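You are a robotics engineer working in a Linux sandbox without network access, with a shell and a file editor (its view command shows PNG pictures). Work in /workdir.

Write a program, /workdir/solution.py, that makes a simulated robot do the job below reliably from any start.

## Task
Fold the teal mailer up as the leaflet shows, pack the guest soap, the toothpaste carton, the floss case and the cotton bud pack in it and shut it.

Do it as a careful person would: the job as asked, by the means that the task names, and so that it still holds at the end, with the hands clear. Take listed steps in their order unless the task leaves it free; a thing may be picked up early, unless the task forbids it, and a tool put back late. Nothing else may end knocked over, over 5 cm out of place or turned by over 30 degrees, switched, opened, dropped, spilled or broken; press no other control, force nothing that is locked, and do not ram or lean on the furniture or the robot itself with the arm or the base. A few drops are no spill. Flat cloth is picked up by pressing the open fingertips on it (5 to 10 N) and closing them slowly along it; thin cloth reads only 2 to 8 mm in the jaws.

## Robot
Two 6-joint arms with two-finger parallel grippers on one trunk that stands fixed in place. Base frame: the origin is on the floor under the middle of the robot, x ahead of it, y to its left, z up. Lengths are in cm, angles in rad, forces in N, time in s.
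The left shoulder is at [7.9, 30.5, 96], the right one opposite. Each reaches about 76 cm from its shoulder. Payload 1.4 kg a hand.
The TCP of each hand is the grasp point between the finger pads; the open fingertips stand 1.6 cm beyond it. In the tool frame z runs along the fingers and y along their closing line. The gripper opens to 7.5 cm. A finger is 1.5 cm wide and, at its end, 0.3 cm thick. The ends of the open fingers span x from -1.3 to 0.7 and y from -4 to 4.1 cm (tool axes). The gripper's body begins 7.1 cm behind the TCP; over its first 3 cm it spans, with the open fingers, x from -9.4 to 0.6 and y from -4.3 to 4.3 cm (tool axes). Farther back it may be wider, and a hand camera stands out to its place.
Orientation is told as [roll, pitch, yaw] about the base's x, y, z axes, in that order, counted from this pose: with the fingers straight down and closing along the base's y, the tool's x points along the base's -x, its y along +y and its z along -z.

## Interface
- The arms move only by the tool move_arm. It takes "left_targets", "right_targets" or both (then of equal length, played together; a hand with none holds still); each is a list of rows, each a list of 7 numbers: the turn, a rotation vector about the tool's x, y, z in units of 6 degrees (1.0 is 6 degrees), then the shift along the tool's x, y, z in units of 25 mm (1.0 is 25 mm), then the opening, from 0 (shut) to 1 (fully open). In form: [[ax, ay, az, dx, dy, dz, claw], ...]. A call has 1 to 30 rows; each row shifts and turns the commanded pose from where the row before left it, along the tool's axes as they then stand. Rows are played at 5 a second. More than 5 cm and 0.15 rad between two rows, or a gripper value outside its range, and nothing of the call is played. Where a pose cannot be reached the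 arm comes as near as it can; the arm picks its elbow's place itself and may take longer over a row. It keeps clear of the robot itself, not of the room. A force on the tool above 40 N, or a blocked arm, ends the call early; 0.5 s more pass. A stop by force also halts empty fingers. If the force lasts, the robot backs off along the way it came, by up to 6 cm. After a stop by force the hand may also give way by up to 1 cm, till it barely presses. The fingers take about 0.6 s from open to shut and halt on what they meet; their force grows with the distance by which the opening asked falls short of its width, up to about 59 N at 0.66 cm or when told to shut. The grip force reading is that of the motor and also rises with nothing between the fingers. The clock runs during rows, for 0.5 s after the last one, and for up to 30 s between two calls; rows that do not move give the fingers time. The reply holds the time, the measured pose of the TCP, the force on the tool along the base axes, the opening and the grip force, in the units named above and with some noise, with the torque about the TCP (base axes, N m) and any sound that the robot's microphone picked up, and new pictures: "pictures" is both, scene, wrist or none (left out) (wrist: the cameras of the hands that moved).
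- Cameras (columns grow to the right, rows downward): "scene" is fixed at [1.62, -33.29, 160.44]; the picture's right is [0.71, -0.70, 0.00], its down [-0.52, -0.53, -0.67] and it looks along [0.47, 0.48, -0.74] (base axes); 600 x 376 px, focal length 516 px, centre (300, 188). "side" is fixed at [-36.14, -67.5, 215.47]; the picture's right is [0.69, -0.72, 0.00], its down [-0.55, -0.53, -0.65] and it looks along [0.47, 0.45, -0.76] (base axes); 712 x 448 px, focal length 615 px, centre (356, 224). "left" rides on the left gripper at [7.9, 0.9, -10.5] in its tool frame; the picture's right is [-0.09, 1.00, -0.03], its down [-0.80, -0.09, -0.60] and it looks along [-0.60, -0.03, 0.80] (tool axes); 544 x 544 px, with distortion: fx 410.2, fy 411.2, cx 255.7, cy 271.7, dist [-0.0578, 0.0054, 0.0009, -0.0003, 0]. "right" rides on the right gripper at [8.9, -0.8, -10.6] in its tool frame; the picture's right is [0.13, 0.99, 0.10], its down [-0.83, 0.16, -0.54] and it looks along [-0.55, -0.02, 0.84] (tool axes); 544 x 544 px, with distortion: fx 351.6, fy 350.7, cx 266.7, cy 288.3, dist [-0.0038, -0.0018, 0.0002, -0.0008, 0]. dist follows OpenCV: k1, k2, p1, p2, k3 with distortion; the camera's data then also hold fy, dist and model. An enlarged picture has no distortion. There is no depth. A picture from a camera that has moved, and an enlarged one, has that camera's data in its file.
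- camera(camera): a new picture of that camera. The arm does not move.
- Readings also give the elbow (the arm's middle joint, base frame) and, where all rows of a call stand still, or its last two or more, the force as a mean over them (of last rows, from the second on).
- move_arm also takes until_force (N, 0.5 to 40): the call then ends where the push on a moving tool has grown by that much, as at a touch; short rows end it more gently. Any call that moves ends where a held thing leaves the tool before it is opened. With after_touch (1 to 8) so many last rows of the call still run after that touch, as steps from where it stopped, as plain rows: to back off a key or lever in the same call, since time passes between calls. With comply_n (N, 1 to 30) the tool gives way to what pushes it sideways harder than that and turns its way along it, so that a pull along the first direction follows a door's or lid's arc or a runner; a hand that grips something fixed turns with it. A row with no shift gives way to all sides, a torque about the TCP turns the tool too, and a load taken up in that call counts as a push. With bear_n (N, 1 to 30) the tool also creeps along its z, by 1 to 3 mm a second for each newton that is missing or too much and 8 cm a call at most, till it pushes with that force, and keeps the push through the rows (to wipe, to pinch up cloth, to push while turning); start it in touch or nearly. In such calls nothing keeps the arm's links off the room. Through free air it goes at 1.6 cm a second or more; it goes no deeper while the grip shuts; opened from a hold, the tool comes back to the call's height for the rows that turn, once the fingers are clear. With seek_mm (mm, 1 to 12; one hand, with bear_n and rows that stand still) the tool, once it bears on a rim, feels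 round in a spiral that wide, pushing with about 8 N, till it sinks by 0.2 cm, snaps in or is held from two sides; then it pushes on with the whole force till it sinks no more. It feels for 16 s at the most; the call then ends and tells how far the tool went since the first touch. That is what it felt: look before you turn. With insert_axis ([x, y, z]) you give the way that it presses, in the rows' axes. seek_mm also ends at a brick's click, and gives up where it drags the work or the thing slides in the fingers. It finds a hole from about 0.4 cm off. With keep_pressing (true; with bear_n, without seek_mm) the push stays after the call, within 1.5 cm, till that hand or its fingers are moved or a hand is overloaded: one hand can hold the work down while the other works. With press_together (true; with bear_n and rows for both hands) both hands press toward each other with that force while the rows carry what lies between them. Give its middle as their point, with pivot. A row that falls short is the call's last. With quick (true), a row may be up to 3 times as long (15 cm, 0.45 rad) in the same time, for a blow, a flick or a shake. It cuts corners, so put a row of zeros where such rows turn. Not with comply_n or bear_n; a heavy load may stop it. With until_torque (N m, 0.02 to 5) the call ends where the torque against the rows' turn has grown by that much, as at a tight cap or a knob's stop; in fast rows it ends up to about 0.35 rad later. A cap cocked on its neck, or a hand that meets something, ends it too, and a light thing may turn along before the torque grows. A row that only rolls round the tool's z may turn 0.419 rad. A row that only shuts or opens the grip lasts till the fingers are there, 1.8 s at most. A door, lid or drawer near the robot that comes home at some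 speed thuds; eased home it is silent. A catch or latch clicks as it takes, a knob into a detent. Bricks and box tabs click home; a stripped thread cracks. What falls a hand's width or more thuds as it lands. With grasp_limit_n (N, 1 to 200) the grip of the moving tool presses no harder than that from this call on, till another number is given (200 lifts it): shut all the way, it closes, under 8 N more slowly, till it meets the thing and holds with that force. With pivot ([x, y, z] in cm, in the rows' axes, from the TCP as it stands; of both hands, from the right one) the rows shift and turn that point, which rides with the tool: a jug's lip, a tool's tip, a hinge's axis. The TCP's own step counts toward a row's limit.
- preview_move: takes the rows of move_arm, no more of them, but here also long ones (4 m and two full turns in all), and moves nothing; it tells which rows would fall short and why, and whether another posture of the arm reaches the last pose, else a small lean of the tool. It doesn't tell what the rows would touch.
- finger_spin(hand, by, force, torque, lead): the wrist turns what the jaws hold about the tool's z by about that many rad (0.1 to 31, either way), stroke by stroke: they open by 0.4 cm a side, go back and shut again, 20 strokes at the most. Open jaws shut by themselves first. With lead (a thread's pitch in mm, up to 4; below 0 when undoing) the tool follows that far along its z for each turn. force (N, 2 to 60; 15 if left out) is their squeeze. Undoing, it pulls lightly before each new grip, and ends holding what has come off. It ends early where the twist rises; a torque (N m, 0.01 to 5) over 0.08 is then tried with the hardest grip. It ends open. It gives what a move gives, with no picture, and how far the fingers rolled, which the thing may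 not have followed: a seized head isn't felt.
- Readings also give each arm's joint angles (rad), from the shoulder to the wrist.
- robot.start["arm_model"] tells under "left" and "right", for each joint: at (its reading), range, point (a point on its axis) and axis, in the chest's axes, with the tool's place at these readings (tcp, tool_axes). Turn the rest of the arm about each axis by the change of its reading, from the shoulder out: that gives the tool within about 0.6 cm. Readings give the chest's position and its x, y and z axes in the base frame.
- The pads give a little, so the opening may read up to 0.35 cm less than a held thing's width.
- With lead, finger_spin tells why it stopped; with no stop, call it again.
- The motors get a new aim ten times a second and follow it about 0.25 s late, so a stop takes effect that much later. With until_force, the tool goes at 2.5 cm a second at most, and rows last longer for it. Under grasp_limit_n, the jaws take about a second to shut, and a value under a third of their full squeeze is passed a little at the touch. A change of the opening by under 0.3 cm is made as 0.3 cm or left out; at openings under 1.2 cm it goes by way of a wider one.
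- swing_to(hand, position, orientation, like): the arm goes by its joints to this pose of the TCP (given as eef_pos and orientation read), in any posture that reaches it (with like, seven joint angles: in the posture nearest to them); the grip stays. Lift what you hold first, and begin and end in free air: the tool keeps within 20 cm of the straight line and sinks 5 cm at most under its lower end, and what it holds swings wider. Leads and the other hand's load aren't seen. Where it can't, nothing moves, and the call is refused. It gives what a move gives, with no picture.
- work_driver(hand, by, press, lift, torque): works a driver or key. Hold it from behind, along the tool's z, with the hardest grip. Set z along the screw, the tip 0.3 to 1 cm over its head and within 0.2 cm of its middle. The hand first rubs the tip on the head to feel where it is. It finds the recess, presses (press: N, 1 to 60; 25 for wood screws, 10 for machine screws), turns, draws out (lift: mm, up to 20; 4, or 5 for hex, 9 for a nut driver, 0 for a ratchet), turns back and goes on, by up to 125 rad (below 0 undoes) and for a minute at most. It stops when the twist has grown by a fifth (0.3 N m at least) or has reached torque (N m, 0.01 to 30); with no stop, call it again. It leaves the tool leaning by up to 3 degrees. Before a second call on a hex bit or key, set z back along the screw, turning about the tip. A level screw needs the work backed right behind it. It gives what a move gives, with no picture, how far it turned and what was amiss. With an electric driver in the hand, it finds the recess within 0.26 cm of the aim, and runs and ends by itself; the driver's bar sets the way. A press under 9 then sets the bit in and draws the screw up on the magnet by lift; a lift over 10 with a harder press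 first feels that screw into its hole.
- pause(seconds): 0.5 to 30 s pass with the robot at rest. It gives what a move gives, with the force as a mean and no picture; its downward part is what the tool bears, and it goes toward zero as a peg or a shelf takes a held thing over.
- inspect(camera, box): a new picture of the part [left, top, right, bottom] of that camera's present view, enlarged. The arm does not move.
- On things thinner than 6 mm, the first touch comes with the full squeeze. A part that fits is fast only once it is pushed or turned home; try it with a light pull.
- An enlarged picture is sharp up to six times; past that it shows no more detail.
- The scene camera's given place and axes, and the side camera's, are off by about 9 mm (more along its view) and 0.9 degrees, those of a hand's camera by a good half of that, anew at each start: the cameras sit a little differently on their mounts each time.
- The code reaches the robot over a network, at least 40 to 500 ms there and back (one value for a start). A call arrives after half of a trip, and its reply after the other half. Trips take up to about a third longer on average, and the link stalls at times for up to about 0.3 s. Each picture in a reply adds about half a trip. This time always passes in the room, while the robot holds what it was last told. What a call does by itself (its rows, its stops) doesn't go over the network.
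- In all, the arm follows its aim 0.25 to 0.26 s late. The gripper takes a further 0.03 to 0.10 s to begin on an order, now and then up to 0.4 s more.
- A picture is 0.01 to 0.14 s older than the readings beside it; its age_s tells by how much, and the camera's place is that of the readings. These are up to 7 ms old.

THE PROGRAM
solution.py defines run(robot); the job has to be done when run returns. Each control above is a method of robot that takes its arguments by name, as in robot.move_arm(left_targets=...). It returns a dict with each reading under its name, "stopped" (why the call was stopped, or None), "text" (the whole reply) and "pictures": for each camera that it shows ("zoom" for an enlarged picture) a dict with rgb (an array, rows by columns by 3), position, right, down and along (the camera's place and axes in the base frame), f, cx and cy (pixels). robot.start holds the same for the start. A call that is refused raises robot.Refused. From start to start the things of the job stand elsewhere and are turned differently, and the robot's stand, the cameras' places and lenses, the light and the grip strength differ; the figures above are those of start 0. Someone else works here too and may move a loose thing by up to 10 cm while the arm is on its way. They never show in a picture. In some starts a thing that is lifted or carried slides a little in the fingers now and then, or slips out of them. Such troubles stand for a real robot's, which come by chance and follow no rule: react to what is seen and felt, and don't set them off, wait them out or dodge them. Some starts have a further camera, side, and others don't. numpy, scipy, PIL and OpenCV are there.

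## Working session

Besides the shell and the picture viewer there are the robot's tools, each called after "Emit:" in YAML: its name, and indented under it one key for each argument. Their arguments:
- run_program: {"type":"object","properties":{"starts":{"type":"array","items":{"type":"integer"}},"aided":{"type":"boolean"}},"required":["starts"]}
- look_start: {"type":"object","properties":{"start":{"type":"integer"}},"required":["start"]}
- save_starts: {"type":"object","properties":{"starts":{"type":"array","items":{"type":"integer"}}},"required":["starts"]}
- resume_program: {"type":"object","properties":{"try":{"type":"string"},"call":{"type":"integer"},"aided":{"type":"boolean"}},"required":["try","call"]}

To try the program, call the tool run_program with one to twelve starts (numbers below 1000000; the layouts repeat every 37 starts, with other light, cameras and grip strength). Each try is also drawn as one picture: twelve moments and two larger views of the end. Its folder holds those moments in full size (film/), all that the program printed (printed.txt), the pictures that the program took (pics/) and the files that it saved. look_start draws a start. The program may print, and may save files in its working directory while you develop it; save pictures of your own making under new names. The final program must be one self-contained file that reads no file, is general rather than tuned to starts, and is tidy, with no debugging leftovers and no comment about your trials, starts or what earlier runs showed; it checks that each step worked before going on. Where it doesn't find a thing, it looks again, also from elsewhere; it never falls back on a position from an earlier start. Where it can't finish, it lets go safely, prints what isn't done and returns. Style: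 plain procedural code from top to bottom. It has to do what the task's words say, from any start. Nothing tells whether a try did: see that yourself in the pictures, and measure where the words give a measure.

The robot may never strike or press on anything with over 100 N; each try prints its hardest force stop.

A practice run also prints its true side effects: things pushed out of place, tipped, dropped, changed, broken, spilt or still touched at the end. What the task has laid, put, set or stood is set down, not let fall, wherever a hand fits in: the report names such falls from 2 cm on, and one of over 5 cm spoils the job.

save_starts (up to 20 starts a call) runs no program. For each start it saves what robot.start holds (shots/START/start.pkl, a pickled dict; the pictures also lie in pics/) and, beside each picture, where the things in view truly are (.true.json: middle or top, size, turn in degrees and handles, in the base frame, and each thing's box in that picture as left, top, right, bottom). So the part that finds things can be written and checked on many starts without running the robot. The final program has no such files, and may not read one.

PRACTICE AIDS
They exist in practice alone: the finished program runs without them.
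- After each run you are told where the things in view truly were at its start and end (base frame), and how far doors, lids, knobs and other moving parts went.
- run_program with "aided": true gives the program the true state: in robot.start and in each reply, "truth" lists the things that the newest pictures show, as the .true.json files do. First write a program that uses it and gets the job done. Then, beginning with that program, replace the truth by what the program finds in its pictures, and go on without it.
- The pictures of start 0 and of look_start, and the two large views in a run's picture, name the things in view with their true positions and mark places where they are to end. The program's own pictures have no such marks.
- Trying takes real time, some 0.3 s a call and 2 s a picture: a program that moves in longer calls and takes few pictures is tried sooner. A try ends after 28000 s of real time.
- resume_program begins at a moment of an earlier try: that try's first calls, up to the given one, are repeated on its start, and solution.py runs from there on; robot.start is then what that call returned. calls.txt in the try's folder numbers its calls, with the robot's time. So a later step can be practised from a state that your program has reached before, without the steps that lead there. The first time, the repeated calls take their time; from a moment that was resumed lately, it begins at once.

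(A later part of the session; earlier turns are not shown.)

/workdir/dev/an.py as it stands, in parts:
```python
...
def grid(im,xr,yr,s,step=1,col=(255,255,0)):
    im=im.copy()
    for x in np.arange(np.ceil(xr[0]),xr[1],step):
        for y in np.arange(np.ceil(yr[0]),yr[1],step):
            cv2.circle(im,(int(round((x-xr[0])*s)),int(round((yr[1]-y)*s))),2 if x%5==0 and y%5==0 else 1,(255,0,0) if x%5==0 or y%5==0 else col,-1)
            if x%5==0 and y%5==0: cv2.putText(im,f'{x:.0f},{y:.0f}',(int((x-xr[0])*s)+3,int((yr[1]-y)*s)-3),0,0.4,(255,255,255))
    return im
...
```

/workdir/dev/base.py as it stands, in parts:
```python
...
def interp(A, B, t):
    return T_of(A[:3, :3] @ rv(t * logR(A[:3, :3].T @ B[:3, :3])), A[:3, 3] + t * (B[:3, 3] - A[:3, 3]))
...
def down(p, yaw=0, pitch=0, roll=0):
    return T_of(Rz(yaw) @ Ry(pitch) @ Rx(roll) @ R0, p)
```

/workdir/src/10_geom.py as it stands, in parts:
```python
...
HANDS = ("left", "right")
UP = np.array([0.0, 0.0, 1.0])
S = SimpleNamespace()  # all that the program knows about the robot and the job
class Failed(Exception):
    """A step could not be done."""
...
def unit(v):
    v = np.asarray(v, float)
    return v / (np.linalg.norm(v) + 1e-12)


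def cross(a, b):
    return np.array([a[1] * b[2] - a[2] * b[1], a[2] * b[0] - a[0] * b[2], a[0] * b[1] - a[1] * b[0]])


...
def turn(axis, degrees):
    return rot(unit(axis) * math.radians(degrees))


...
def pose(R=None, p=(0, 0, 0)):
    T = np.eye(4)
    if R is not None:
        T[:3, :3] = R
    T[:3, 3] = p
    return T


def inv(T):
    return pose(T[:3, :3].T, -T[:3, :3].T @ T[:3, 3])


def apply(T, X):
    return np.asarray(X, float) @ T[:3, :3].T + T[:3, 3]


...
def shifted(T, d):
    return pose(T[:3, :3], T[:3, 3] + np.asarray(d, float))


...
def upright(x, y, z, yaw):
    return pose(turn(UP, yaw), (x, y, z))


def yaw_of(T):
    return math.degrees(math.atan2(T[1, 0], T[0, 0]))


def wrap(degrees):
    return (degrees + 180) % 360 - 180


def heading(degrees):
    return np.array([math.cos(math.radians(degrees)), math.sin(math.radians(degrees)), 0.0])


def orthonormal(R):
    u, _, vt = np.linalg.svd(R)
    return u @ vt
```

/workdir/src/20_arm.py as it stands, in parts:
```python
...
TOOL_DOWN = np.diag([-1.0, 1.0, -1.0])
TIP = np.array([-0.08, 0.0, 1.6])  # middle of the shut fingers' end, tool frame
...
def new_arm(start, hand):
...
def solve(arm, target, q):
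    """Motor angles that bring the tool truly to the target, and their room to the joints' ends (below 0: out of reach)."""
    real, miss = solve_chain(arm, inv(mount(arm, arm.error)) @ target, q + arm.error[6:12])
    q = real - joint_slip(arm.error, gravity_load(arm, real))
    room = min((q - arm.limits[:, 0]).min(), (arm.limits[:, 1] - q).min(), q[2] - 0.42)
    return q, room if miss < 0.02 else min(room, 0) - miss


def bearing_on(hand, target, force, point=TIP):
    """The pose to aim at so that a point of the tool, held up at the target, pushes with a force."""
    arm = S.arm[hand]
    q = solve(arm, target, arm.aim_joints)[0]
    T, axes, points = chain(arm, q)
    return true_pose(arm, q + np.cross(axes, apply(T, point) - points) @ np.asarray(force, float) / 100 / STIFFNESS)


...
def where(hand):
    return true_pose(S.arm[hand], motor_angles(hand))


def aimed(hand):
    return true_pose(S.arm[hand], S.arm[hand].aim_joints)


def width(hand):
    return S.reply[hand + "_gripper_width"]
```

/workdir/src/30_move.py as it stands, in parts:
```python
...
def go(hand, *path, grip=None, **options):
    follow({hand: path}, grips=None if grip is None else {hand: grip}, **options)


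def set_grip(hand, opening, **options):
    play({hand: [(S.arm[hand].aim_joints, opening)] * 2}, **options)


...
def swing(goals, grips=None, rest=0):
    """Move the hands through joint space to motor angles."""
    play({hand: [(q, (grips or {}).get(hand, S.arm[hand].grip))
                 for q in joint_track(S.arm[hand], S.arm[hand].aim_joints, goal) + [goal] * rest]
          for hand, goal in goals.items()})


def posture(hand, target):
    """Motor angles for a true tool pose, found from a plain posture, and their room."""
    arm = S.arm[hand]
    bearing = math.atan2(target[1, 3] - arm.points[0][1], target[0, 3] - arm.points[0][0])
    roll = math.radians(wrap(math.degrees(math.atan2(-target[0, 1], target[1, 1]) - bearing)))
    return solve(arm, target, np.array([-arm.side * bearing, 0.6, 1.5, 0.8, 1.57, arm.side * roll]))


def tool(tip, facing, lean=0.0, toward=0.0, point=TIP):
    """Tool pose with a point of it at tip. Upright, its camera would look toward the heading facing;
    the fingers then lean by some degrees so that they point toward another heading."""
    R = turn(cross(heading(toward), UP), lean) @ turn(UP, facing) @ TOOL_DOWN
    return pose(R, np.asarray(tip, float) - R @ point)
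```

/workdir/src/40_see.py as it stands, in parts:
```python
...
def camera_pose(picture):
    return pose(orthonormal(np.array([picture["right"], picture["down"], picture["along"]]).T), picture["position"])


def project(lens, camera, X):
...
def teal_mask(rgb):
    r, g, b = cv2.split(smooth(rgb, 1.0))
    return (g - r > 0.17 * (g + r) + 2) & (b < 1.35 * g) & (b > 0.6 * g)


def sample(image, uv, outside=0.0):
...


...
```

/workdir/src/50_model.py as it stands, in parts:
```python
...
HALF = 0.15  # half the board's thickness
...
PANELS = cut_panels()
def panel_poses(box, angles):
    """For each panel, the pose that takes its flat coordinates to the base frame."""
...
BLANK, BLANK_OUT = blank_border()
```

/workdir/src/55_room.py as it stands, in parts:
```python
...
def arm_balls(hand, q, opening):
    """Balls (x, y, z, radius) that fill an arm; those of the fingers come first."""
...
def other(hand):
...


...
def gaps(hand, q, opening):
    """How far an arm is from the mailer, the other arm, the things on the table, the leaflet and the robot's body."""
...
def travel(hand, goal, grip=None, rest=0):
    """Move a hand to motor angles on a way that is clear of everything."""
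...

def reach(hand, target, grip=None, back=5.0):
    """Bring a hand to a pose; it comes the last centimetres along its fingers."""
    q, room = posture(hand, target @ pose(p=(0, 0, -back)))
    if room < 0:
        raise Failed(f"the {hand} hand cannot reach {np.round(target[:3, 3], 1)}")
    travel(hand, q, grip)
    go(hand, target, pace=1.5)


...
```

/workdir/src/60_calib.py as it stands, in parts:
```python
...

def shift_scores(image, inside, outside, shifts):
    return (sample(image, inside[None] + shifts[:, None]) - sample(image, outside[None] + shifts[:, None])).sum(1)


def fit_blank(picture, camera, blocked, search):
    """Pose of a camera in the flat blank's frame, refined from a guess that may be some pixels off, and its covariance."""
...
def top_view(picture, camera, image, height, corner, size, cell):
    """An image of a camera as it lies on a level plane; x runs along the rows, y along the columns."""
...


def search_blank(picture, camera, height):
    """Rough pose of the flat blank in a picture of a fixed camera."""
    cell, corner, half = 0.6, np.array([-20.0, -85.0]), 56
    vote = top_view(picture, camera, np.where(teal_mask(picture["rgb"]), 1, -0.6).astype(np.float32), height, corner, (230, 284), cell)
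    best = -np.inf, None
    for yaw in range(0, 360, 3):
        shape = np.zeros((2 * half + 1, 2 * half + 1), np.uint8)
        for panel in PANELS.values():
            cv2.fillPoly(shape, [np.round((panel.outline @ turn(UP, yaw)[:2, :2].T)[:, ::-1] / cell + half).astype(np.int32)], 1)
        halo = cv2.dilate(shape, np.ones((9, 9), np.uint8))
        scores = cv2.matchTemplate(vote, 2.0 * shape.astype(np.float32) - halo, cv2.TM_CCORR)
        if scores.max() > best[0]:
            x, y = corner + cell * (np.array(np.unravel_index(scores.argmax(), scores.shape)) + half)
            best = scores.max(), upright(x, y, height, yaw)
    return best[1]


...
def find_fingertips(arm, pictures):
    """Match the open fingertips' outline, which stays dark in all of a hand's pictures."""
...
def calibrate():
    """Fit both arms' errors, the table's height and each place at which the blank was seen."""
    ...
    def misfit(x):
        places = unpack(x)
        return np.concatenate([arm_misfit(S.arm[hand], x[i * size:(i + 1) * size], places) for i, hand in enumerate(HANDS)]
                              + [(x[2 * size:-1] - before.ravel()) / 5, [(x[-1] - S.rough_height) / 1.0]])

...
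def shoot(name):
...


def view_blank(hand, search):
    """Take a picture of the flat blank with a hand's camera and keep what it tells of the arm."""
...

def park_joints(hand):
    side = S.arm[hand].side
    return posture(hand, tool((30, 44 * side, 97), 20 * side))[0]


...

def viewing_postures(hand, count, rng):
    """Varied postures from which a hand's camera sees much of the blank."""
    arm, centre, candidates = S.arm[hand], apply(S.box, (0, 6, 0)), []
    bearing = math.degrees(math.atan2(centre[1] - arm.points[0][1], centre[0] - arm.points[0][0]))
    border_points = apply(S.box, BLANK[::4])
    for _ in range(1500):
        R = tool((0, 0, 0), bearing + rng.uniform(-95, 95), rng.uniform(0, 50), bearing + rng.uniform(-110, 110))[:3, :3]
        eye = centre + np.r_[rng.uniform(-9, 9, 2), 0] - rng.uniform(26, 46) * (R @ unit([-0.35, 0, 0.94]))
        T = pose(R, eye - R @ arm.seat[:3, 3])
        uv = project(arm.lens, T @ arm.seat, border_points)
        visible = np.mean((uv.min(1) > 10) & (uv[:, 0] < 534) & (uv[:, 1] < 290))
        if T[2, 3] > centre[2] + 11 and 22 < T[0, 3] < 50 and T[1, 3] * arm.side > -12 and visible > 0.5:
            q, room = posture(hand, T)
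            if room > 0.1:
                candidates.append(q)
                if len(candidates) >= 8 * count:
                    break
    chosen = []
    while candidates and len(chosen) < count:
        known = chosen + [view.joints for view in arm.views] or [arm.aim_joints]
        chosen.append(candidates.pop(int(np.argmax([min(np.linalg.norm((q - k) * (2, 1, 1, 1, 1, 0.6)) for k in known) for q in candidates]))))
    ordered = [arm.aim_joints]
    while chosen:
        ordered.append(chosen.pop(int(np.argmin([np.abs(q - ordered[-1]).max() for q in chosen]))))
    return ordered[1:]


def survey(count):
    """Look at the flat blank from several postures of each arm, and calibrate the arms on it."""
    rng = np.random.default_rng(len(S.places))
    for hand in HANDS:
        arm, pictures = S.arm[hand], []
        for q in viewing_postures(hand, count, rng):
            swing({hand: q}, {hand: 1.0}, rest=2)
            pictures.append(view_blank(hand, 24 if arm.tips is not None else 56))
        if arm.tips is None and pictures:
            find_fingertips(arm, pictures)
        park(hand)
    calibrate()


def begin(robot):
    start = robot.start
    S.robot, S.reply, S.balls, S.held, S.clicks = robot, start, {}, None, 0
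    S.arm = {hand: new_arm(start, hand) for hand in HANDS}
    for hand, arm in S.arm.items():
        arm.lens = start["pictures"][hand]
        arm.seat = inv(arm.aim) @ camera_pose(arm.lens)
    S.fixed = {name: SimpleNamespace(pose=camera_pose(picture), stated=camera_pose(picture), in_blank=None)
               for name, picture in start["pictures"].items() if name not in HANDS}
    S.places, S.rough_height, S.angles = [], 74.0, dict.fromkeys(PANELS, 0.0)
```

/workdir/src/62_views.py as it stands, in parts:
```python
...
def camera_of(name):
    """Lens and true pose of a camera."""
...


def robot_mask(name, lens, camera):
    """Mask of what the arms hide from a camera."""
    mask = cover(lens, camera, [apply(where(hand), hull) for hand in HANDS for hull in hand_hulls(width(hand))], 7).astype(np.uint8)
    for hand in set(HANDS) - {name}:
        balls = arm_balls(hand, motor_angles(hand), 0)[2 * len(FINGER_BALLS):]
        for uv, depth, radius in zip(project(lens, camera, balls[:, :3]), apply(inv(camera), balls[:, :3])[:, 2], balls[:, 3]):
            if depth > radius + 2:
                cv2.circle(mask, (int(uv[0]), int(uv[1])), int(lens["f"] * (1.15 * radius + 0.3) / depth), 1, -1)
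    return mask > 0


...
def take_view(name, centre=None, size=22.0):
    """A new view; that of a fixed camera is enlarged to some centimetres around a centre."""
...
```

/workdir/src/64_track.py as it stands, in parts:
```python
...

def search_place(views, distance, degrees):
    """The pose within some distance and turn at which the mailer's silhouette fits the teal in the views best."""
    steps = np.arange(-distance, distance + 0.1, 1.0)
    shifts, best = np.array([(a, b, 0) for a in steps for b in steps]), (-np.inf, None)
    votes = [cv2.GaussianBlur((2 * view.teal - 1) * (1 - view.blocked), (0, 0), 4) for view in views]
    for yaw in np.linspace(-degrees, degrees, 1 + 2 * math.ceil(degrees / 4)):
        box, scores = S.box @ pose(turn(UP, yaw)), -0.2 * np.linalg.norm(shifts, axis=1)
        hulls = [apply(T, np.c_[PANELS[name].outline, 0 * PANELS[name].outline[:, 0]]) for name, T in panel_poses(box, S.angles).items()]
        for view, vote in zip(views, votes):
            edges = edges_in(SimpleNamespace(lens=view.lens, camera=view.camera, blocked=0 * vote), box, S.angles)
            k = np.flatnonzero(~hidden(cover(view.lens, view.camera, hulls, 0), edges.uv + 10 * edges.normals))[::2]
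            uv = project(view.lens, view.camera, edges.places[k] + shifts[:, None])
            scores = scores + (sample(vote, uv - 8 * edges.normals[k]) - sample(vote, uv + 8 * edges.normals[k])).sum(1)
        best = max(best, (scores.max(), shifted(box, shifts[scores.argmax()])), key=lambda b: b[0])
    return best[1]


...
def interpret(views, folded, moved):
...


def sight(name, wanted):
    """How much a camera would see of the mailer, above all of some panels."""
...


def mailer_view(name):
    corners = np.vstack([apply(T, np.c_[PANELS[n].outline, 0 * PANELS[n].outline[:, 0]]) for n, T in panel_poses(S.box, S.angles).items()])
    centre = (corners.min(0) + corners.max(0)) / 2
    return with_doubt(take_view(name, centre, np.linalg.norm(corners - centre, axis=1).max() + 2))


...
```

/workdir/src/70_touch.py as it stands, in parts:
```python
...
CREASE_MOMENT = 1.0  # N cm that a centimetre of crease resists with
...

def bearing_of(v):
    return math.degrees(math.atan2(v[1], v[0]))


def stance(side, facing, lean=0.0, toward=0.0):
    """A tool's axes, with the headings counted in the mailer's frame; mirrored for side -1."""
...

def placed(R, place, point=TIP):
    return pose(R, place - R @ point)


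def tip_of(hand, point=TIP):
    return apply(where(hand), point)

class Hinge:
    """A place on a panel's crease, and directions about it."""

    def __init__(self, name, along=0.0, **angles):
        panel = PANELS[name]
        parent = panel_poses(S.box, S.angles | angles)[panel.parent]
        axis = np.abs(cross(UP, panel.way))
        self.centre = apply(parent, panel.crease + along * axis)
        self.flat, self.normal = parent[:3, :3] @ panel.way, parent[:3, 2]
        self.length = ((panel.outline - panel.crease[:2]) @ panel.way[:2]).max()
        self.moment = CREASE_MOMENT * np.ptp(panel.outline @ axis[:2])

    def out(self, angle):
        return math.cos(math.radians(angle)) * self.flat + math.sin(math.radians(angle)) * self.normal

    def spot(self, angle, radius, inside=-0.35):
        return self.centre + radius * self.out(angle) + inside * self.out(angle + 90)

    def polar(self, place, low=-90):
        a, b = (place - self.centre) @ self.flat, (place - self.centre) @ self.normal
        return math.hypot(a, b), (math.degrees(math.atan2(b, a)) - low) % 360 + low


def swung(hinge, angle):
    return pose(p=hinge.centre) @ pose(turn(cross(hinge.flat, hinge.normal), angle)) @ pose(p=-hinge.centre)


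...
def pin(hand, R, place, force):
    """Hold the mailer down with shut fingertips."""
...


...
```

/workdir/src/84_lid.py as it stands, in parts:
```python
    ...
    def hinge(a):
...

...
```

```bash
cd /workdir; python3 - <<'E'
import re
s=open('src/30_move.py').read()
s=s.replace('''def set_grip(hand, opening''','''def settle(hand, target, close=0.2, rounds=2):
    """Shift a hand's aim until its fingertips are where a pose has them."""
    for _ in range(rounds):
        miss = apply(target, TIP) - apply(where(hand), TIP)
        if np.linalg.norm(miss) > close:
            go(hand, shifted(aimed(hand), miss * min(0.9, 1.2 / np.linalg.norm(miss))), pace=0.6, rest=1)


def set_grip(hand, opening''')
s=s.replace('''def tool(tip,''','''def placed(R, place, point=TIP):
    return pose(R, np.asarray(place, float) - R @ point)


def tool(tip,''').replace('''    R = turn(cross(heading(toward), UP), lean) @ turn(UP, facing) @ TOOL_DOWN
    return pose(R, np.asarray(tip, float) - R @ point)''','''    return placed(turn(cross(heading(toward), UP), lean) @ turn(UP, facing) @ TOOL_DOWN, tip, point)''')
s+='''def from_shoulder(hand, place):
    """Level distance and bearing of a place from a hand's shoulder."""
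    way = place - S.arm[hand].points[0]
    return math.hypot(way[0], way[1]), bearing_of(way)


'''
open('src/30_move.py','w').write(s)
s=open('src/10_geom.py').read()
s=s.replace('''def orthonormal''','''def bearing_of(v):
    return math.degrees(math.atan2(v[1], v[0]))


def orthonormal''')
open('src/10_geom.py','w').write(s)

s=open('src/55_room.py').read()
a=s.index('def reach(')
s=s[:a]+'''def fits(hand, target, opening=1.0, need=(-9, 1.0, -9, -99, 0.3)):
    """Whether an arm reaches a pose and keeps some gaps there."""
    q, room = posture(hand, target)
    return room > 0.04 and (gaps(hand, q, opening) >= need).all()


def reach(hand, target, grip=None, back=5.0):
    """Bring a hand to a pose; it comes the last centimetres along its fingers."""
    before = target @ pose(p=(0, 0, -back))
    if not fits(hand, before, S.arm[hand].grip if grip is None else grip, (-0.5, 0.5, -9, -99, 0)):
        raise Failed(f"the {hand} hand cannot get to {np.round(target[:3, 3], 1)}")
    travel(hand, posture(hand, before)[0], grip, rest=2 * (back == 0))
    if back:
        go(hand, target, pace=1.5)


def withdraw(hand, back=5.0, grip=None):
    """Draw a hand back along its fingers, as far as the arm allows."""
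    arm, T = S.arm[hand], where(hand)
    while back > 0 and solve(arm, T @ pose(p=(0, 0, -back)), arm.aim_joints)[1] < 0:
        back -= 1
    go(hand, T @ pose(p=(0, 0, -max(back, 0))), pace=1.5, grip=grip)


def let_go(hand, opening=0.4, back=6.0):
    go(hand, where(hand))
    set_grip(hand, opening, grasp_limit_n=200)
    withdraw(hand, back)


def park_joints(hand):
    side = S.arm[hand].side
    return posture(hand, tool((30, 44 * side, 97), 20 * side))[0]


def park(*hands):
    for hand in hands:
        if np.abs(park_joints(hand) - S.arm[hand].aim_joints).max() > 0.1:
            travel(hand, park_joints(hand))


'''
open('src/55_room.py','w').write(s)

s=open('src/60_calib.py').read()
a=s.index('def park_joints'); b=s.index('def viewing_postures')
s=s[:a]+'''def vantage(hand, target, distance, facing=0.0, lean=None):
    """A tool pose from which the hand's camera has a place in the clear part of its picture."""
    radius, bearing = from_shoulder(hand, target)
    lean = np.interp(radius, (25, 70), (-10, 30)) if lean is None else lean
    R = tool(target, bearing + facing, lean, bearing)[:3, :3]
    return placed(R, target - distance * (R @ unit([-0.35, 0, 0.94])), S.arm[hand].seat[:3, 3])


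def find_blank():
    """Find the flat blank from above the table's middle and in the fixed cameras."""
    for x, y in ((45, 8), (45, 28), (60, 15)):
        found = []
        for name in (*HANDS, *S.fixed):
            if name in HANDS:
                swing({name: posture(name, vantage(name, np.array([x, y * S.arm[name].side, S.table]), 48, lean=12))[0]}, {name: 1.0}, rest=2)
            picture, camera = shoot(name), camera_of(name)[1]
            blocked = robot_mask(name, picture, camera)
            guess = search_blank(picture, camera, blocked)
            fit = fit_blank(picture, inv(guess) @ camera, blocked, 12 * (name in HANDS))
            if fit is not None:
                found.append((fit[2] * (1 if name in HANDS else 2), guess))
            if name in HANDS:
                swing({name: park_joints(name)})
        if found and max(count for count, _ in found) > 150:
            S.box = max(found, key=lambda f: f[0])[1]
            return
    raise Failed("the flat mailer is not to be seen")


def view_blank_fixed(name):
    """Learn from the flat blank how a fixed camera truly stands."""
    fixed, picture = S.fixed[name], shoot(name)
    fit = fit_blank(picture, inv(S.box) @ fixed.pose, robot_mask(name, picture, fixed.pose), 36)
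    if fit is not None:
        fixed.pose = S.box @ fit[0]
        view = take_view(name, apply(S.box, (0, 6, 0)), 27)
        closer = fit_blank(view.lens, inv(S.box) @ view.camera, view.blocked > 0, 0)
        fixed.in_blank, fixed.place = fit[0] if closer is None else closer[0] @ inv(view.camera) @ fixed.pose, len(S.places) - 1


'''+s[b:]
s=s.replace('def search_blank(picture, camera, height):','def search_blank(picture, camera, blocked):').replace('"""Rough pose of the flat blank in a picture of a fixed camera."""\n    cell, corner, half = 0.6, np.array([-20.0, -85.0]), 56','"""Rough pose of the flat blank in a picture."""\n    cell, corner, half, height = 0.6, np.array([-20.0, -85.0]), 56, S.table + HALF')
s=s.replace('np.where(teal_mask(picture["rgb"]), 1, -0.6).astype(np.float32)','np.float32(np.where(teal_mask(picture["rgb"]), 1, -0.6) * ~blocked)')
s=s.replace('S.rough_height) / 1.0]','ROUGH_HEIGHT) / 1.0]').replace('def shift_scores','ROUGH_HEIGHT = 74.0\n\n\ndef shift_scores')
a=s.index('def survey')
s=s[:a]+'''def survey(count):
    """Look at the flat blank from several postures of each arm, and calibrate the arms and cameras on it."""
    S.places.append(S.box)
    rng = np.random.default_rng(len(S.places))
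    for hand in HANDS:
        arm, pictures = S.arm[hand], []
        for q in viewing_postures(hand, count, rng):
            swing({hand: q}, {hand: 1.0}, rest=2)
            pictures.append(view_blank(hand, 24 if arm.tips is not None else 72))
        if arm.tips is None and pictures:
            find_fingertips(arm, pictures)
        swing({hand: park_joints(hand)})
    for name in S.fixed:
        view_blank_fixed(name)
    calibrate()


def begin(robot):
    start = robot.start
    S.robot, S.reply, S.balls, S.held, S.pin, S.clicks = robot, start, {}, None, None, 0
    S.arm = {hand: new_arm(start, hand) for hand in HANDS}
    for hand, arm in S.arm.items():
        arm.lens = start["pictures"][hand]
        arm.seat = inv(arm.aim) @ camera_pose(arm.lens)
    S.fixed = {name: SimpleNamespace(picture=picture, pose=camera_pose(picture), stated=camera_pose(picture), in_blank=None)
               for name, picture in start["pictures"].items() if name not in HANDS}
    S.places, S.table, S.table_tone, S.things = [], ROUGH_HEIGHT, {}, {}
    S.box, S.angles, S.loose = None, dict.fromkeys(PANELS, 0.0), set()
    swing({hand: park_joints(hand) for hand in HANDS}, dict.fromkeys(HANDS, 1.0))


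'''
open('src/60_calib.py','w').write(s)

s=open('src/64_track.py').read()
a=s.index('def mailer_view')
s=s[:a]+'''def mailer_view(name, margin=0.0):
    """A view of the mailer, with how far its camera may be from where it is reckoned to be."""
    corners = np.vstack(panel_hulls(S.box))
    centre = (corners.min(0) + corners.max(0)) / 2
    view = take_view(name, centre, np.linalg.norm(corners - centre, axis=1).max() + 2 + margin)
    strain = np.linalg.norm(aimed(name)[:3, 3] - where(name)[:3, 3]) if name in HANDS else 0
    view.doubt = (1 + 0.3 * strain) * np.repeat([0.12, 0.005] if name in HANDS else [0.3, 0.002], 3)
    return view


def stand_over(hand, target, distance):
    """Bring a free hand to where its camera sees a place; tell whether there was such a pose."""
    for facing, lean in ((0, None), (0, 20), (30, 15), (-30, 15), (0, 40), (70, 0), (-70, 0)):
        T = vantage(hand, target, distance, facing * S.arm[hand].side, lean)
        if fits(hand, T, 1.0, (3, 3, 2, 0, 1)):
            travel(hand, posture(hand, T)[0], rest=2)
            return True
    return False


def look(*folded, moved=0, by=()):
    """See how the mailer stands and is folded, after some hinges were folded or it was moved.
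    The hands named in by go to where they see it well."""
    S.loose |= set(folded)
    by = [hand for hand in by if stand_over(hand, apply(S.box, (0, 4, 3)), 38)]
    wanted = list(folded) or ["floor"]
    sights = {name: sight(name, wanted) + 25 * (name in by) for name in usable_cameras()}
    order = sorted(sights, key=sights.get, reverse=True)
    views = [mailer_view(name, moved) for name in order[:3] if sights[name] >= 0.4 * sights[order[0]]]
    fit = interpret(views, folded, moved)
    for hand in HANDS:
        if fit[0] < 0.25 and hand not in by and not (S.pin and S.pin.hand == hand) and not S.held and stand_over(hand, apply(S.box, (0, 4, 3)), 44):
            views.append(mailer_view(hand))
            fit = interpret(views, folded, moved)
    if fit[0] < 0.15:
        raise Failed("the mailer is not seen as it should be")
    S.box, S.angles = fit[1:]


'''
s=s.replace('''hulls = [apply(T, np.c_[PANELS[name].outline, 0 * PANELS[name].outline[:, 0]]) for name, T in panel_poses(box, S.angles).items()]''','hulls = panel_hulls(box)')
s=s.replace('''def search_place(''','''def panel_hulls(box):
    return [apply(T, np.pad(PANELS[name].outline, ((0, 0), (0, 1)))) for name, T in panel_poses(box, S.angles).items()]


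def search_place(''')
open('src/64_track.py','w').write(s)
s=open('src/62_views.py').read()
s=s.replace('''def robot_mask''','''def usable_cameras():
    return [*HANDS, *[name for name, fixed in S.fixed.items() if fixed.in_blank is not None]]


def robot_mask''')
open('src/62_views.py','w').write(s)

# Hinge -> plain functions
for f in ('70_touch','80_walls','82_sides','84_lid'):
    s=open(f'src/{f}.py').read()
    if f=='70_touch':
        a=s.index('class Hinge'); b=s.index('def swung')
        s=s[:a]+'''def hinge_of(name, along=0.0, **angles):
    """A place on a panel's crease and the directions about it, with some hinges at other angles than now."""
    panel = PANELS[name]
    parent, axis = panel_poses(S.box, S.angles | angles)[panel.parent], np.abs(cross(UP, panel.way))
    return SimpleNamespace(centre=apply(parent, panel.crease + along * axis), flat=parent[:3, :3] @ panel.way, normal=parent[:3, 2],
                           length=((panel.outline - panel.crease[:2]) @ panel.way[:2]).max(),
                           moment=CREASE_MOMENT * np.ptp(panel.outline @ axis[:2]))


def outward(hinge, angle):
    return math.cos(math.radians(angle)) * hinge.flat + math.sin(math.radians(angle)) * hinge.normal


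def spot(hinge, angle, radius, inside=-0.35):
    return hinge.centre + radius * outward(hinge, angle) + inside * outward(hinge, angle + 90)


def polar(hinge, place):
    a, b = (place - hinge.centre) @ hinge.flat, (place - hinge.centre) @ hinge.normal
    return math.hypot(a, b), (math.degrees(math.atan2(b, a)) + 90) % 360 - 90


'''+s[b:]
        s=re.sub(r'def bearing_of.*?\n\n\n','',s,1,re.S); s=re.sub(r'def placed.*?\n\n\n','',s,1,re.S)
    if f=='84_lid': s=re.sub(r'def let_go.*?\n\n\n','',s,1,re.S)
    s=s.replace('Hinge(','hinge_of('); s=re.sub(r'(\b\w+(?:\(\w+\))?)\.(spot|polar|out)\(',lambda m:f"{m[2].replace('out','outward')}({m[1]}, ",s)
    open(f'src/{f}.py','w').write(s.rstrip('\n')+'\n\n\n')
E
cat > src/66_things.py <<'E'
# ---------------------------------------------------------------- seeing the things and the free table

THINGS = {"guest soap": (6.6, 4.4, 2.0), "cotton bud pack": (7.8, 3.6, 1.8),
          "toothpaste carton": (9.6, 2.6, 2.0), "floss case": (4.2, 4.2, 1.7)}
MAP_CORNER, MAP_SIZE, MAP_CELL = np.array([10.0, -70.0]), (160, 280), 0.5
MAP_X, MAP_Y = MAP_CORNER[:, None, None] + MAP_CELL * np.indices(MAP_SIZE)


def mapped(view, image, height=0.0):
    return top_view(view.lens, view.camera, image, S.table + height, MAP_CORNER, MAP_SIZE, MAP_CELL)


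def on_map(image, places):
    return sample(image, ((places[..., :2] - MAP_CORNER) / MAP_CELL)[..., ::-1])


def footprints(hulls):
    mask = np.zeros(MAP_SIZE, np.uint8)
    for hull in hulls:
        cv2.fillConvexPoly(mask, cv2.convexHull(np.round((hull[:, 1::-1] - MAP_CORNER[::-1]) / MAP_CELL).astype(np.int32)), 1)
    return mask > 0


def depth_within(mask):
    return MAP_CELL * cv2.distanceTransform(mask.astype(np.uint8), cv2.DIST_L2, 5)


def corners_of(name, T, grow=0.0):
    """A thing's corners, the upper ones first; its frame lies in the middle of its underside."""
    length, breadth, height = THINGS[name]
    return apply(T, [(a * (length / 2 + grow), b * (breadth / 2 + grow), z) for z in (height, 0) for a in (1, -1) for b in (1, -1)])


def likeness(view, name):
    """How much each pixel has a thing's colour, from -1 to 1."""
    red, blue = view.red, view.blue
    if name == "guest soap":
        like = np.minimum((red - 0.11) / 0.07, (blue - 0.09) / 0.07)
    elif name == "toothpaste carton":
        like = np.minimum((blue - 0.36 + 0.1 * red) / 0.1, (-red - 0.08) / 0.1)
    elif name == "cotton bud pack":
        like = np.minimum((-blue - 0.34) / 0.15, (0.4 - red) / 0.1)
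    else:
        like = np.minimum(np.minimum((blue - red - 0.1) / 0.12, 0.7) + np.clip((view.light - 0.1) / 0.3, -0.9, 0.7), (0.16 - np.abs(red + 0.08)) / 0.05)
    return np.clip(like, -1, 1) * (1 - view.blocked)


def colour_sum(view, image, corners):
    """Sum of an image over what a convex body covers, and that area."""
    uv = project(view.lens, view.camera, corners)
    hull = cv2.convexHull(np.float32(uv))
    low, high = (np.clip(v, 0, image.shape[::-1]).astype(int) for v in (uv.min(0) - 1, uv.max(0) + 2))
    if (high <= low).any() or apply(inv(view.camera), corners)[:, 2].min() < 3:
        return 0.0, max(1.0, cv2.contourArea(hull))
    mask = np.zeros((high - low)[::-1], np.uint8)
    cv2.fillConvexPoly(mask, np.round((hull - low) * 16).astype(np.int32), 1, shift=4)
    return (image[low[1]:high[1], low[0]:high[0]] * mask).sum(), max(mask.sum(), cv2.contourArea(hull))


def fit_thing(views, likes, name, place, height):
    """The pose near a place at which a thing covers its colour best, and how sure that is."""
    count = 4 if name == "floss case" else 8  # only the top of the white case stands out

    def share(view, image, x):
        return np.divide(*colour_sum(view, image, corners_of(name, upright(x[0], x[1], height, x[2]))[:count]))

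    seen = [(view, like, view.lens["f"] / np.linalg.norm(view.camera[:3, 3] - (*place, height)))
            for view, like in zip(views, likes) if share(view, 1 - view.blocked, (*place, 0)) > 0.3]
    seen = sorted(seen, key=lambda s: -s[2])[:3]

    def score(x):
        return sum(weight * share(view, like, x) for view, like, weight in seen)

    best = np.array([*place, 0.0])
    for step in (0.8, 0.4, 0.2, 0.1, 0.05):
        turns = range(-80, 91, 10) if step > 0.3 else (-20 * step, 20 * step)
        for _ in range(12):
            moves = [(0, 0, 0)] + [step * heading(best[2] + a) for a in (0, 90, 180, 270)] + [(0, 0, a) for a in turns]
            move = max(moves, key=lambda m: score(best + m))
            best = best + move
            if not any(move):
                break
    T, sure, total = upright(*best[:2], height, best[2]), score(best), 1e-6
    for view, like, weight in seen:
        wide, close = (colour_sum(view, np.maximum(like, 0), corners_of(name, T, grow)) for grow in (2.2, 0.8))
        sure -= 2 * weight * (wide[0] - close[0]) / (wide[1] - close[1] + 1)
        total += weight * max(0.5, share(view, 1 - view.blocked, best))
    return sure / total, T


def spot_thing(views, name, area, height=0.0):
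    """The pose of a thing within an area of the map, or None."""
    likes = [likeness(view, name) for view in views]
    votes = sum(mapped(view, like, height + 1.5) for view, like in zip(views, likes)) / (0.3 + sum(mapped(view, 1 - view.blocked, height + 1.5) for view in views))
    peaks = (cv2.GaussianBlur(votes, (0, 0), 2) - 1.5 * cv2.GaussianBlur(np.maximum(votes, 0), (0, 0), 8) + 0.5) * area
    fitted = []
    while len(fitted) < 4 and peaks.max() > 0.2:
        place = np.array([MAP_X.flat[peaks.argmax()], MAP_Y.flat[peaks.argmax()]])
        fitted.append(fit_thing(views, likes, name, place, S.table + height))
        peaks[around(place, 5)] = 0
    sure, T = max(fitted, key=lambda fit: fit[0], default=(0, None))
    return T if sure > 0.25 else None


def around(place, radius):
    return np.hypot(MAP_X - place[0], MAP_Y - place[1]) < radius


def map_table(views):
    """Mark where the table's top is, as far as nothing foreign stands on it."""
    votes = sum(mapped(view, np.float32(np.where((np.hypot(view.red, view.blue) < 0.085) & (view.light > -0.7), 1, -0.5) * (1 - view.blocked))) for view in views)
    bare = cv2.morphologyEx(np.uint8(cv2.GaussianBlur(votes, (0, 0), 1) > 0.1), cv2.MORPH_OPEN, np.ones((7, 7), np.uint8))
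    middle = (np.abs(MAP_X - 46) < 10) & (np.abs(MAP_Y) < 40)
    blank = (depth_within(~footprints(panel_hulls(S.box))) < 1.5) & (MAP_X > 33)
    top = cv2.morphologyEx(np.uint8(bare | middle | blank), cv2.MORPH_CLOSE, np.ones((23, 23), np.uint8))
    labels = cv2.connectedComponents(top)[1]
    S.top = labels == labels[middle][0]


def find_things(names):
    """Look over the whole table for some things, if need be again from elsewhere."""
    for distance, places in ((44, ((30, 34), (48, 46), (62, 18))), (32, ((28, 44), (30, 22), (44, 52), (62, 44), (46, 26), (68, 10)))):
        views = [take_view(name) for name in usable_cameras()[2:]]
        for hand in HANDS:
            set_grip(hand, 1.0)
            views += [take_view(hand) for x, y in places if stand_over(hand, np.array([x, y * S.arm[hand].side, S.table]), distance)]
            park(hand)
        if not S.things:
            map_table(views)
        found = {name: spot_thing(views, name, (depth_within(~S.top) < 6) & (MAP_X < 80)) for name in names}
        S.things |= {name: T for name, T in found.items() if T is not None}
        names = [name for name, T in found.items() if T is None]
        if not names:
            return
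    raise Failed(f"the {names[0]} is not to be seen")


E
cat > src/72_handle.py <<'E'
# ---------------------------------------------------------------- handling the things

GENTLE = 8  # N of grip on a light carton


def thing_gap(balls, name):
    """How far the nearest of some balls is from a thing."""
    size = np.array(THINGS[name])
    beside = np.abs(apply(inv(S.things[name]), balls[:, :3]) - size * UP / 2) - size / 2
    return (np.linalg.norm(np.maximum(beside, 0), axis=1) - balls[:, 3]).min()


def opening_for(hand, name, T):
    """The widest useful opening with which a hand can come to a pose over a thing, or None."""
    if not fits(hand, T @ pose(p=(0, 0, -6))) or not fits(hand, shifted(T, 2 * UP)) or not fits(hand, T):
        return None
    q = posture(hand, T)[0]
    for slack in (2.6, 1.8, 1.1):
        opening = (THINGS[name][1] + slack) / 7.5
        balls = arm_balls(hand, q, opening)
        if gaps(hand, q, opening)[0] > 0.1 and all(thing_gap(balls, n) > 0.1 * slack for n in S.things if n != name):
            return opening
    return None


def grips_on(name, leans, tilts=(0,), shares=(0,)):
    """Tool poses in a thing's frame that take it across its breadth, the plainest first."""
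    length, breadth, _ = THINGS[name]
    for share in shares:
        for tilt in tilts:
            for lean in leans:
                for facing in range(0, 360, 90 if length == breadth else 180):
                    place = -share * length * heading(facing) + (0.45 + 0.6 * breadth * abs(math.sin(math.radians(tilt)))) * UP
                    yield placed(turn(heading(facing), tilt) @ tool(place, facing, lean, facing)[:3, :3], place)


def sight_thing(hand, name):
    """Look at a thing from close by; tell whether it still lies where it was."""
    before = S.things[name]
    T = spot_thing([take_view(hand)], name, around(before[:3, 3], 14), before[2, 3] - S.table)
    if T is None:
        withdraw(hand, 6)
        find_things([name])
        return False
    period = 90 if name == "floss case" else 180
    turned = (yaw_of(T) - yaw_of(before) + period / 2) % period - period / 2
    S.things[name] = upright(*T[:3, 3], yaw_of(before) + turned)
    return np.linalg.norm(T[:3, 3] - before[:3, 3]) < 1.0 and abs(turned) < 12


def pick(hand, name, grip):
    """Take a thing with a grip; tell whether the hand has it."""
    opening = opening_for(hand, name, S.things[name] @ grip)
    park(other(hand))
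    reach(hand, S.things[name] @ grip @ pose(p=(0, 0, -5.5)), opening, 0)
    if not sight_thing(hand, name):
        return False
    T = S.things[name] @ grip
    go(hand, T @ pose(p=(0, 0, -4)), T, pace=1.0, rest=1)
    settle(hand, T, 0.3, 1)
    set_grip(hand, 0.0, grasp_limit_n=GENTLE)
    if abs(width(hand) + 0.1 - THINGS[name][1]) > 0.5:
        let_go(hand, opening, 7)
        sight_thing(hand, name)
        return False
    seat = inv(where(hand)) @ S.things[name]
    S.held = SimpleNamespace(hand=hand, name=name, grip=inv(pose(inv(grip)[:3, :3], seat[:3, 3] * (1, 0, 1) + inv(grip)[:3, 3] * (0, 1, 0))))
    return True


def bring(*poses, pace=1.5):
    """Move the held thing through some poses, and check that it is still in the fingers."""
    go(S.held.hand, *[T @ S.held.grip for T in poses], pace=pace, rest=1)
    if width(S.held.hand) < THINGS[S.held.name][1] - 0.8:
        raise Failed(f"the {S.held.name} has slipped from the fingers")


def release(slack):
    hand, name = S.held.hand, S.held.name
    T, S.held = where(hand) @ inv(S.held.grip), None
    S.things[name] = upright(*T[:2, 3], S.table, yaw_of(T))
    set_grip(hand, (THINGS[name][1] + slack) / 7.5)
    withdraw(hand, 7)


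def rake(hand, name):
    """Draw a thing nearer with the flat of the shut fingers."""
    centre = S.things[name][:3, 3]
    bearing = from_shoulder(hand, centre)[1]
    way = heading(bearing)
    beyond = np.min(np.array(THINGS[name][:2]) / 2 / (np.abs(way @ S.things[name][:3, :2]) + 1e-6)) + 2.2
    T = tool(centre + beyond * way + 0.9 * UP, bearing + 90 * S.arm[hand].side, 48, bearing)
    park(other(hand))
    reach(hand, shifted(T, 3 * UP), 0.0, 3)
    go(hand, T, shifted(T, -9 * way), shifted(T, -8 * way + 4 * UP), pace=0.8)
    withdraw(hand, 5)
    S.things[name] = shifted(S.things[name], -8 * way)
    stand_over(hand, S.things[name][:3, 3], 28)
    sight_thing(hand, name)


def nearest_hands(name):
    return sorted(HANDS, key=lambda hand: from_shoulder(hand, S.things[name][:3, 3])[0])


def free_spot(hand, name, grip):
    """A pose beside the working area at which a hand can lay a thing down."""
    side = S.arm[hand].side
    taken = footprints(panel_hulls(S.box) + [corners_of(n, T, 1.5) for n, T in S.things.items() if n != name])
    room, spots = depth_within(S.top & ~taken), []
    for x in range(30, 58, 2):
        for y in range(41, 58, 2):
            T = upright(x, y * side, S.table, -bearing_of(-grip[:3, 0]))
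            clear = on_map(room, np.vstack([corners_of(name, T), T[:3, 3]])).min()
            spots.append((min(clear, 3.5) - 0.04 * y - 0.02 * abs(x - 43), T))
    for _, T in sorted(spots, key=lambda s: -s[0])[:25]:
        if on_map(room, corners_of(name, T)).min() > 1 and fits(hand, T @ grip) and fits(hand, shifted(T, 4 * UP) @ grip):
            return T
    return None


def set_aside(name):
    """Lay a thing down beside the working area, where it is easy to take again."""
    for grips in ([*grips_on(name, (20, 0, 35, 47), (0,), (0, 0.2))], [*grips_on(name, (20, 0, 35, 47), (9, -9), (0, 0.25))]):
        for hand in nearest_hands(name):
            for grip in grips:
                goal = opening_for(hand, name, S.things[name] @ grip) and free_spot(hand, name, grip)
                if goal is None:
                    continue
                if pick(hand, name, grip):
                    bring(shifted(S.things[name], 3.5 * UP))
                    swing({hand: posture(hand, shifted(goal, 3.5 * UP) @ S.held.grip)[0]})
                    bring(shifted(goal, -0.1 * UP), pace=0.8)
                    release(2.0)
                    sight_thing(hand, name)
                return
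    rake(nearest_hands(name)[0], name)


def is_aside(name):
    return np.abs(corners_of(name, S.things[name])[:, 1]).min() > 37.5


# ---------------------------------------------------------------- pushing the flat blank into place

WORK_X = 41.0  # how far ahead of the robot the mailer's floor is worked on
BLANK_MIDDLE = 5j  # its centre of friction; places on the table are complex numbers here
FRICTION_RADIUS = 15.0


def blank_pushes():
    """Pushes square to the blank's edge: their place and way, and the shift and turn that they give, in thirds."""
    place, out = BLANK[:, 0] + 1j * BLANK[:, 1], BLANK_OUT[:, 0] + 1j * BLANK_OUT[:, 1]
    beside = (place[None] - place[:, None]) / out[:, None]
    straight = np.all([(np.abs(beside - side) < 0.35).any(1) for side in (1.2j, -1.2j)], 0) & (np.abs(beside - 1.6).min(1) > 1.2)
    k, length = (grid.ravel() for grid in np.meshgrid(np.flatnonzero(straight)[::3], (1.5, 3, 5, 8, 12, 17, 23)))
    lever = (np.conj(place[k] - BLANK_MIDDLE) * -out[k]).imag + 1e-6
    pivot = BLANK_MIDDLE - 1j * out[k] * FRICTION_RADIUS ** 2 / lever
    turns = np.exp(1j * np.outer(np.sign(lever) * length / np.abs(place[k] - pivot), np.linspace(0, 1, 4)))
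    return SimpleNamespace(place=place[k], way=-out[k], turns=turns, shifts=pivot[:, None] * (1 - turns))


PUSHES = blank_pushes()


def misplacement(origin, turned):
    """How far a blank is from lying across the robot, either way round; 0 if near enough."""
    way = np.sign(turned.real)
    miss = origin - WORK_X + 7j * way
    return np.hypot(np.maximum(np.abs(miss.real) - 0.7, 0), np.maximum(np.abs(miss.imag) - 1.5, 0)) + 20 * np.maximum(np.abs(np.angle(way * turned)) - 0.04, 0)


def blank_place():
    return np.array([S.box[0, 3] + 1j * S.box[1, 3]]), np.array([S.box[0, 0] + 1j * S.box[1, 0]])


def plan_pushes():
    """The pushes with which good series of pushes begin, the best first."""
    def at_places(image, z):
        return on_map(image, np.stack([z.real, z.imag], -1))

    things = footprints([corners_of(name, T) for name, T in S.things.items()])
    room, standing = depth_within((S.top | (MAP_X < 56)) & (MAP_X > 13) & ~things), depth_within(S.top & ~things & (MAP_X > 29) & (MAP_X < 67))
    rim = (BLANK[:, 0] + 1j * BLANK[:, 1])[::5]
    origin, turned = blank_place()
    need, first, best = min(1.5, at_places(room, origin + turned * rim).min()), None, {}
    for depth in range(5):
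        origins, turns = origin[:, None, None] + turned[:, None, None] * PUSHES.shifts, turned[:, None, None] * PUSHES.turns
        finger = origins + turns * (PUSHES.place - PUSHES.way)[:, None]
        cost = misplacement(origins[..., -1], turns[..., -1]) + 999 * (at_places(standing, finger).min(-1) < 2)
        i, k = np.unravel_index(np.argsort(cost, None)[:2500], cost.shape)
        good = (at_places(room, origins[i, k, :, None] + turns[i, k, :, None] * rim).min((1, 2)) >= need) & (cost[i, k] < 999)
        i, k = i[good][:150], k[good][:150]
        origin, turned, first = origins[i, k, -1], turns[i, k, -1], k if first is None else first[i]
        for push, total in zip(first, cost[i, k] + 1.5 * depth):
            best[push] = min(best.get(push, np.inf), total)
    now = blank_place()
    return sorted(best, key=lambda k: best[k] + 0.15 * misplacement(now[0] + now[1] * PUSHES.shifts[k, -1], now[1] * PUSHES.turns[k, -1])[0])


def push_blank():
    """Give the blank one push at its edge, with the shut fingertips sliding on the table."""
    origin, turned = blank_place()
    for k in plan_pushes()[:40]:
        origins, turns = origin + turned * PUSHES.shifts[k], turned * PUSHES.turns[k]
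        ways, places = turns * PUSHES.way[k], origins + turns * (PUSHES.place[k] - 0.25 * PUSHES.way[k])
        ways, places = np.r_[ways[0], ways], np.r_[places[0] - 1.3 * ways[0], places]
        places = np.c_[places.real, places.imag, np.full(5, S.table)]
        for hand in sorted(HANDS, key=lambda h: from_shoulder(h, places[2])[0]):
            quarter = 90 * np.sign(wrap(from_shoulder(hand, places[2])[1] - np.angle(ways[2], deg=True)))
            path = [tool(place, np.angle(way, deg=True) + quarter, np.interp(radius, (42, 68), (0, 47)), bearing)
                    for place, way in zip(places, ways) for radius, bearing in [from_shoulder(hand, place)]]
            if all(fits(hand, T, 0.0) and fits(hand, shifted(T, 4 * UP), 0.0) for T in path):
                reach(hand, shifted(path[0], UP), 0.0, 3)
                go(hand, bearing_on(hand, path[0], -2.5 * UP),
                   *[bearing_on(hand, T, (1.5 * way.real, 1.5 * way.imag, -2.5)) for T, way in zip(path[1:], ways[1:])], pace=0.8, rest=1)
                go(hand, shifted(where(hand), (-0.7 * ways[-1].real, -0.7 * ways[-1].imag, 0.5)), shifted(where(hand), 4 * UP), pace=1.2)
                S.box = upright(origins[-1].real, origins[-1].imag, S.box[2, 3], np.angle(turns[-1], deg=True))
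                look(moved=7, by=[hand])
                park(hand)
                return
    raise Failed("the flat mailer cannot be pushed into place")


E
```

```text
<stdin>:246: DeprecationWarning: 'count' is passed as positional argument
<stdin>:247: DeprecationWarning: 'count' is passed as positional argument
```

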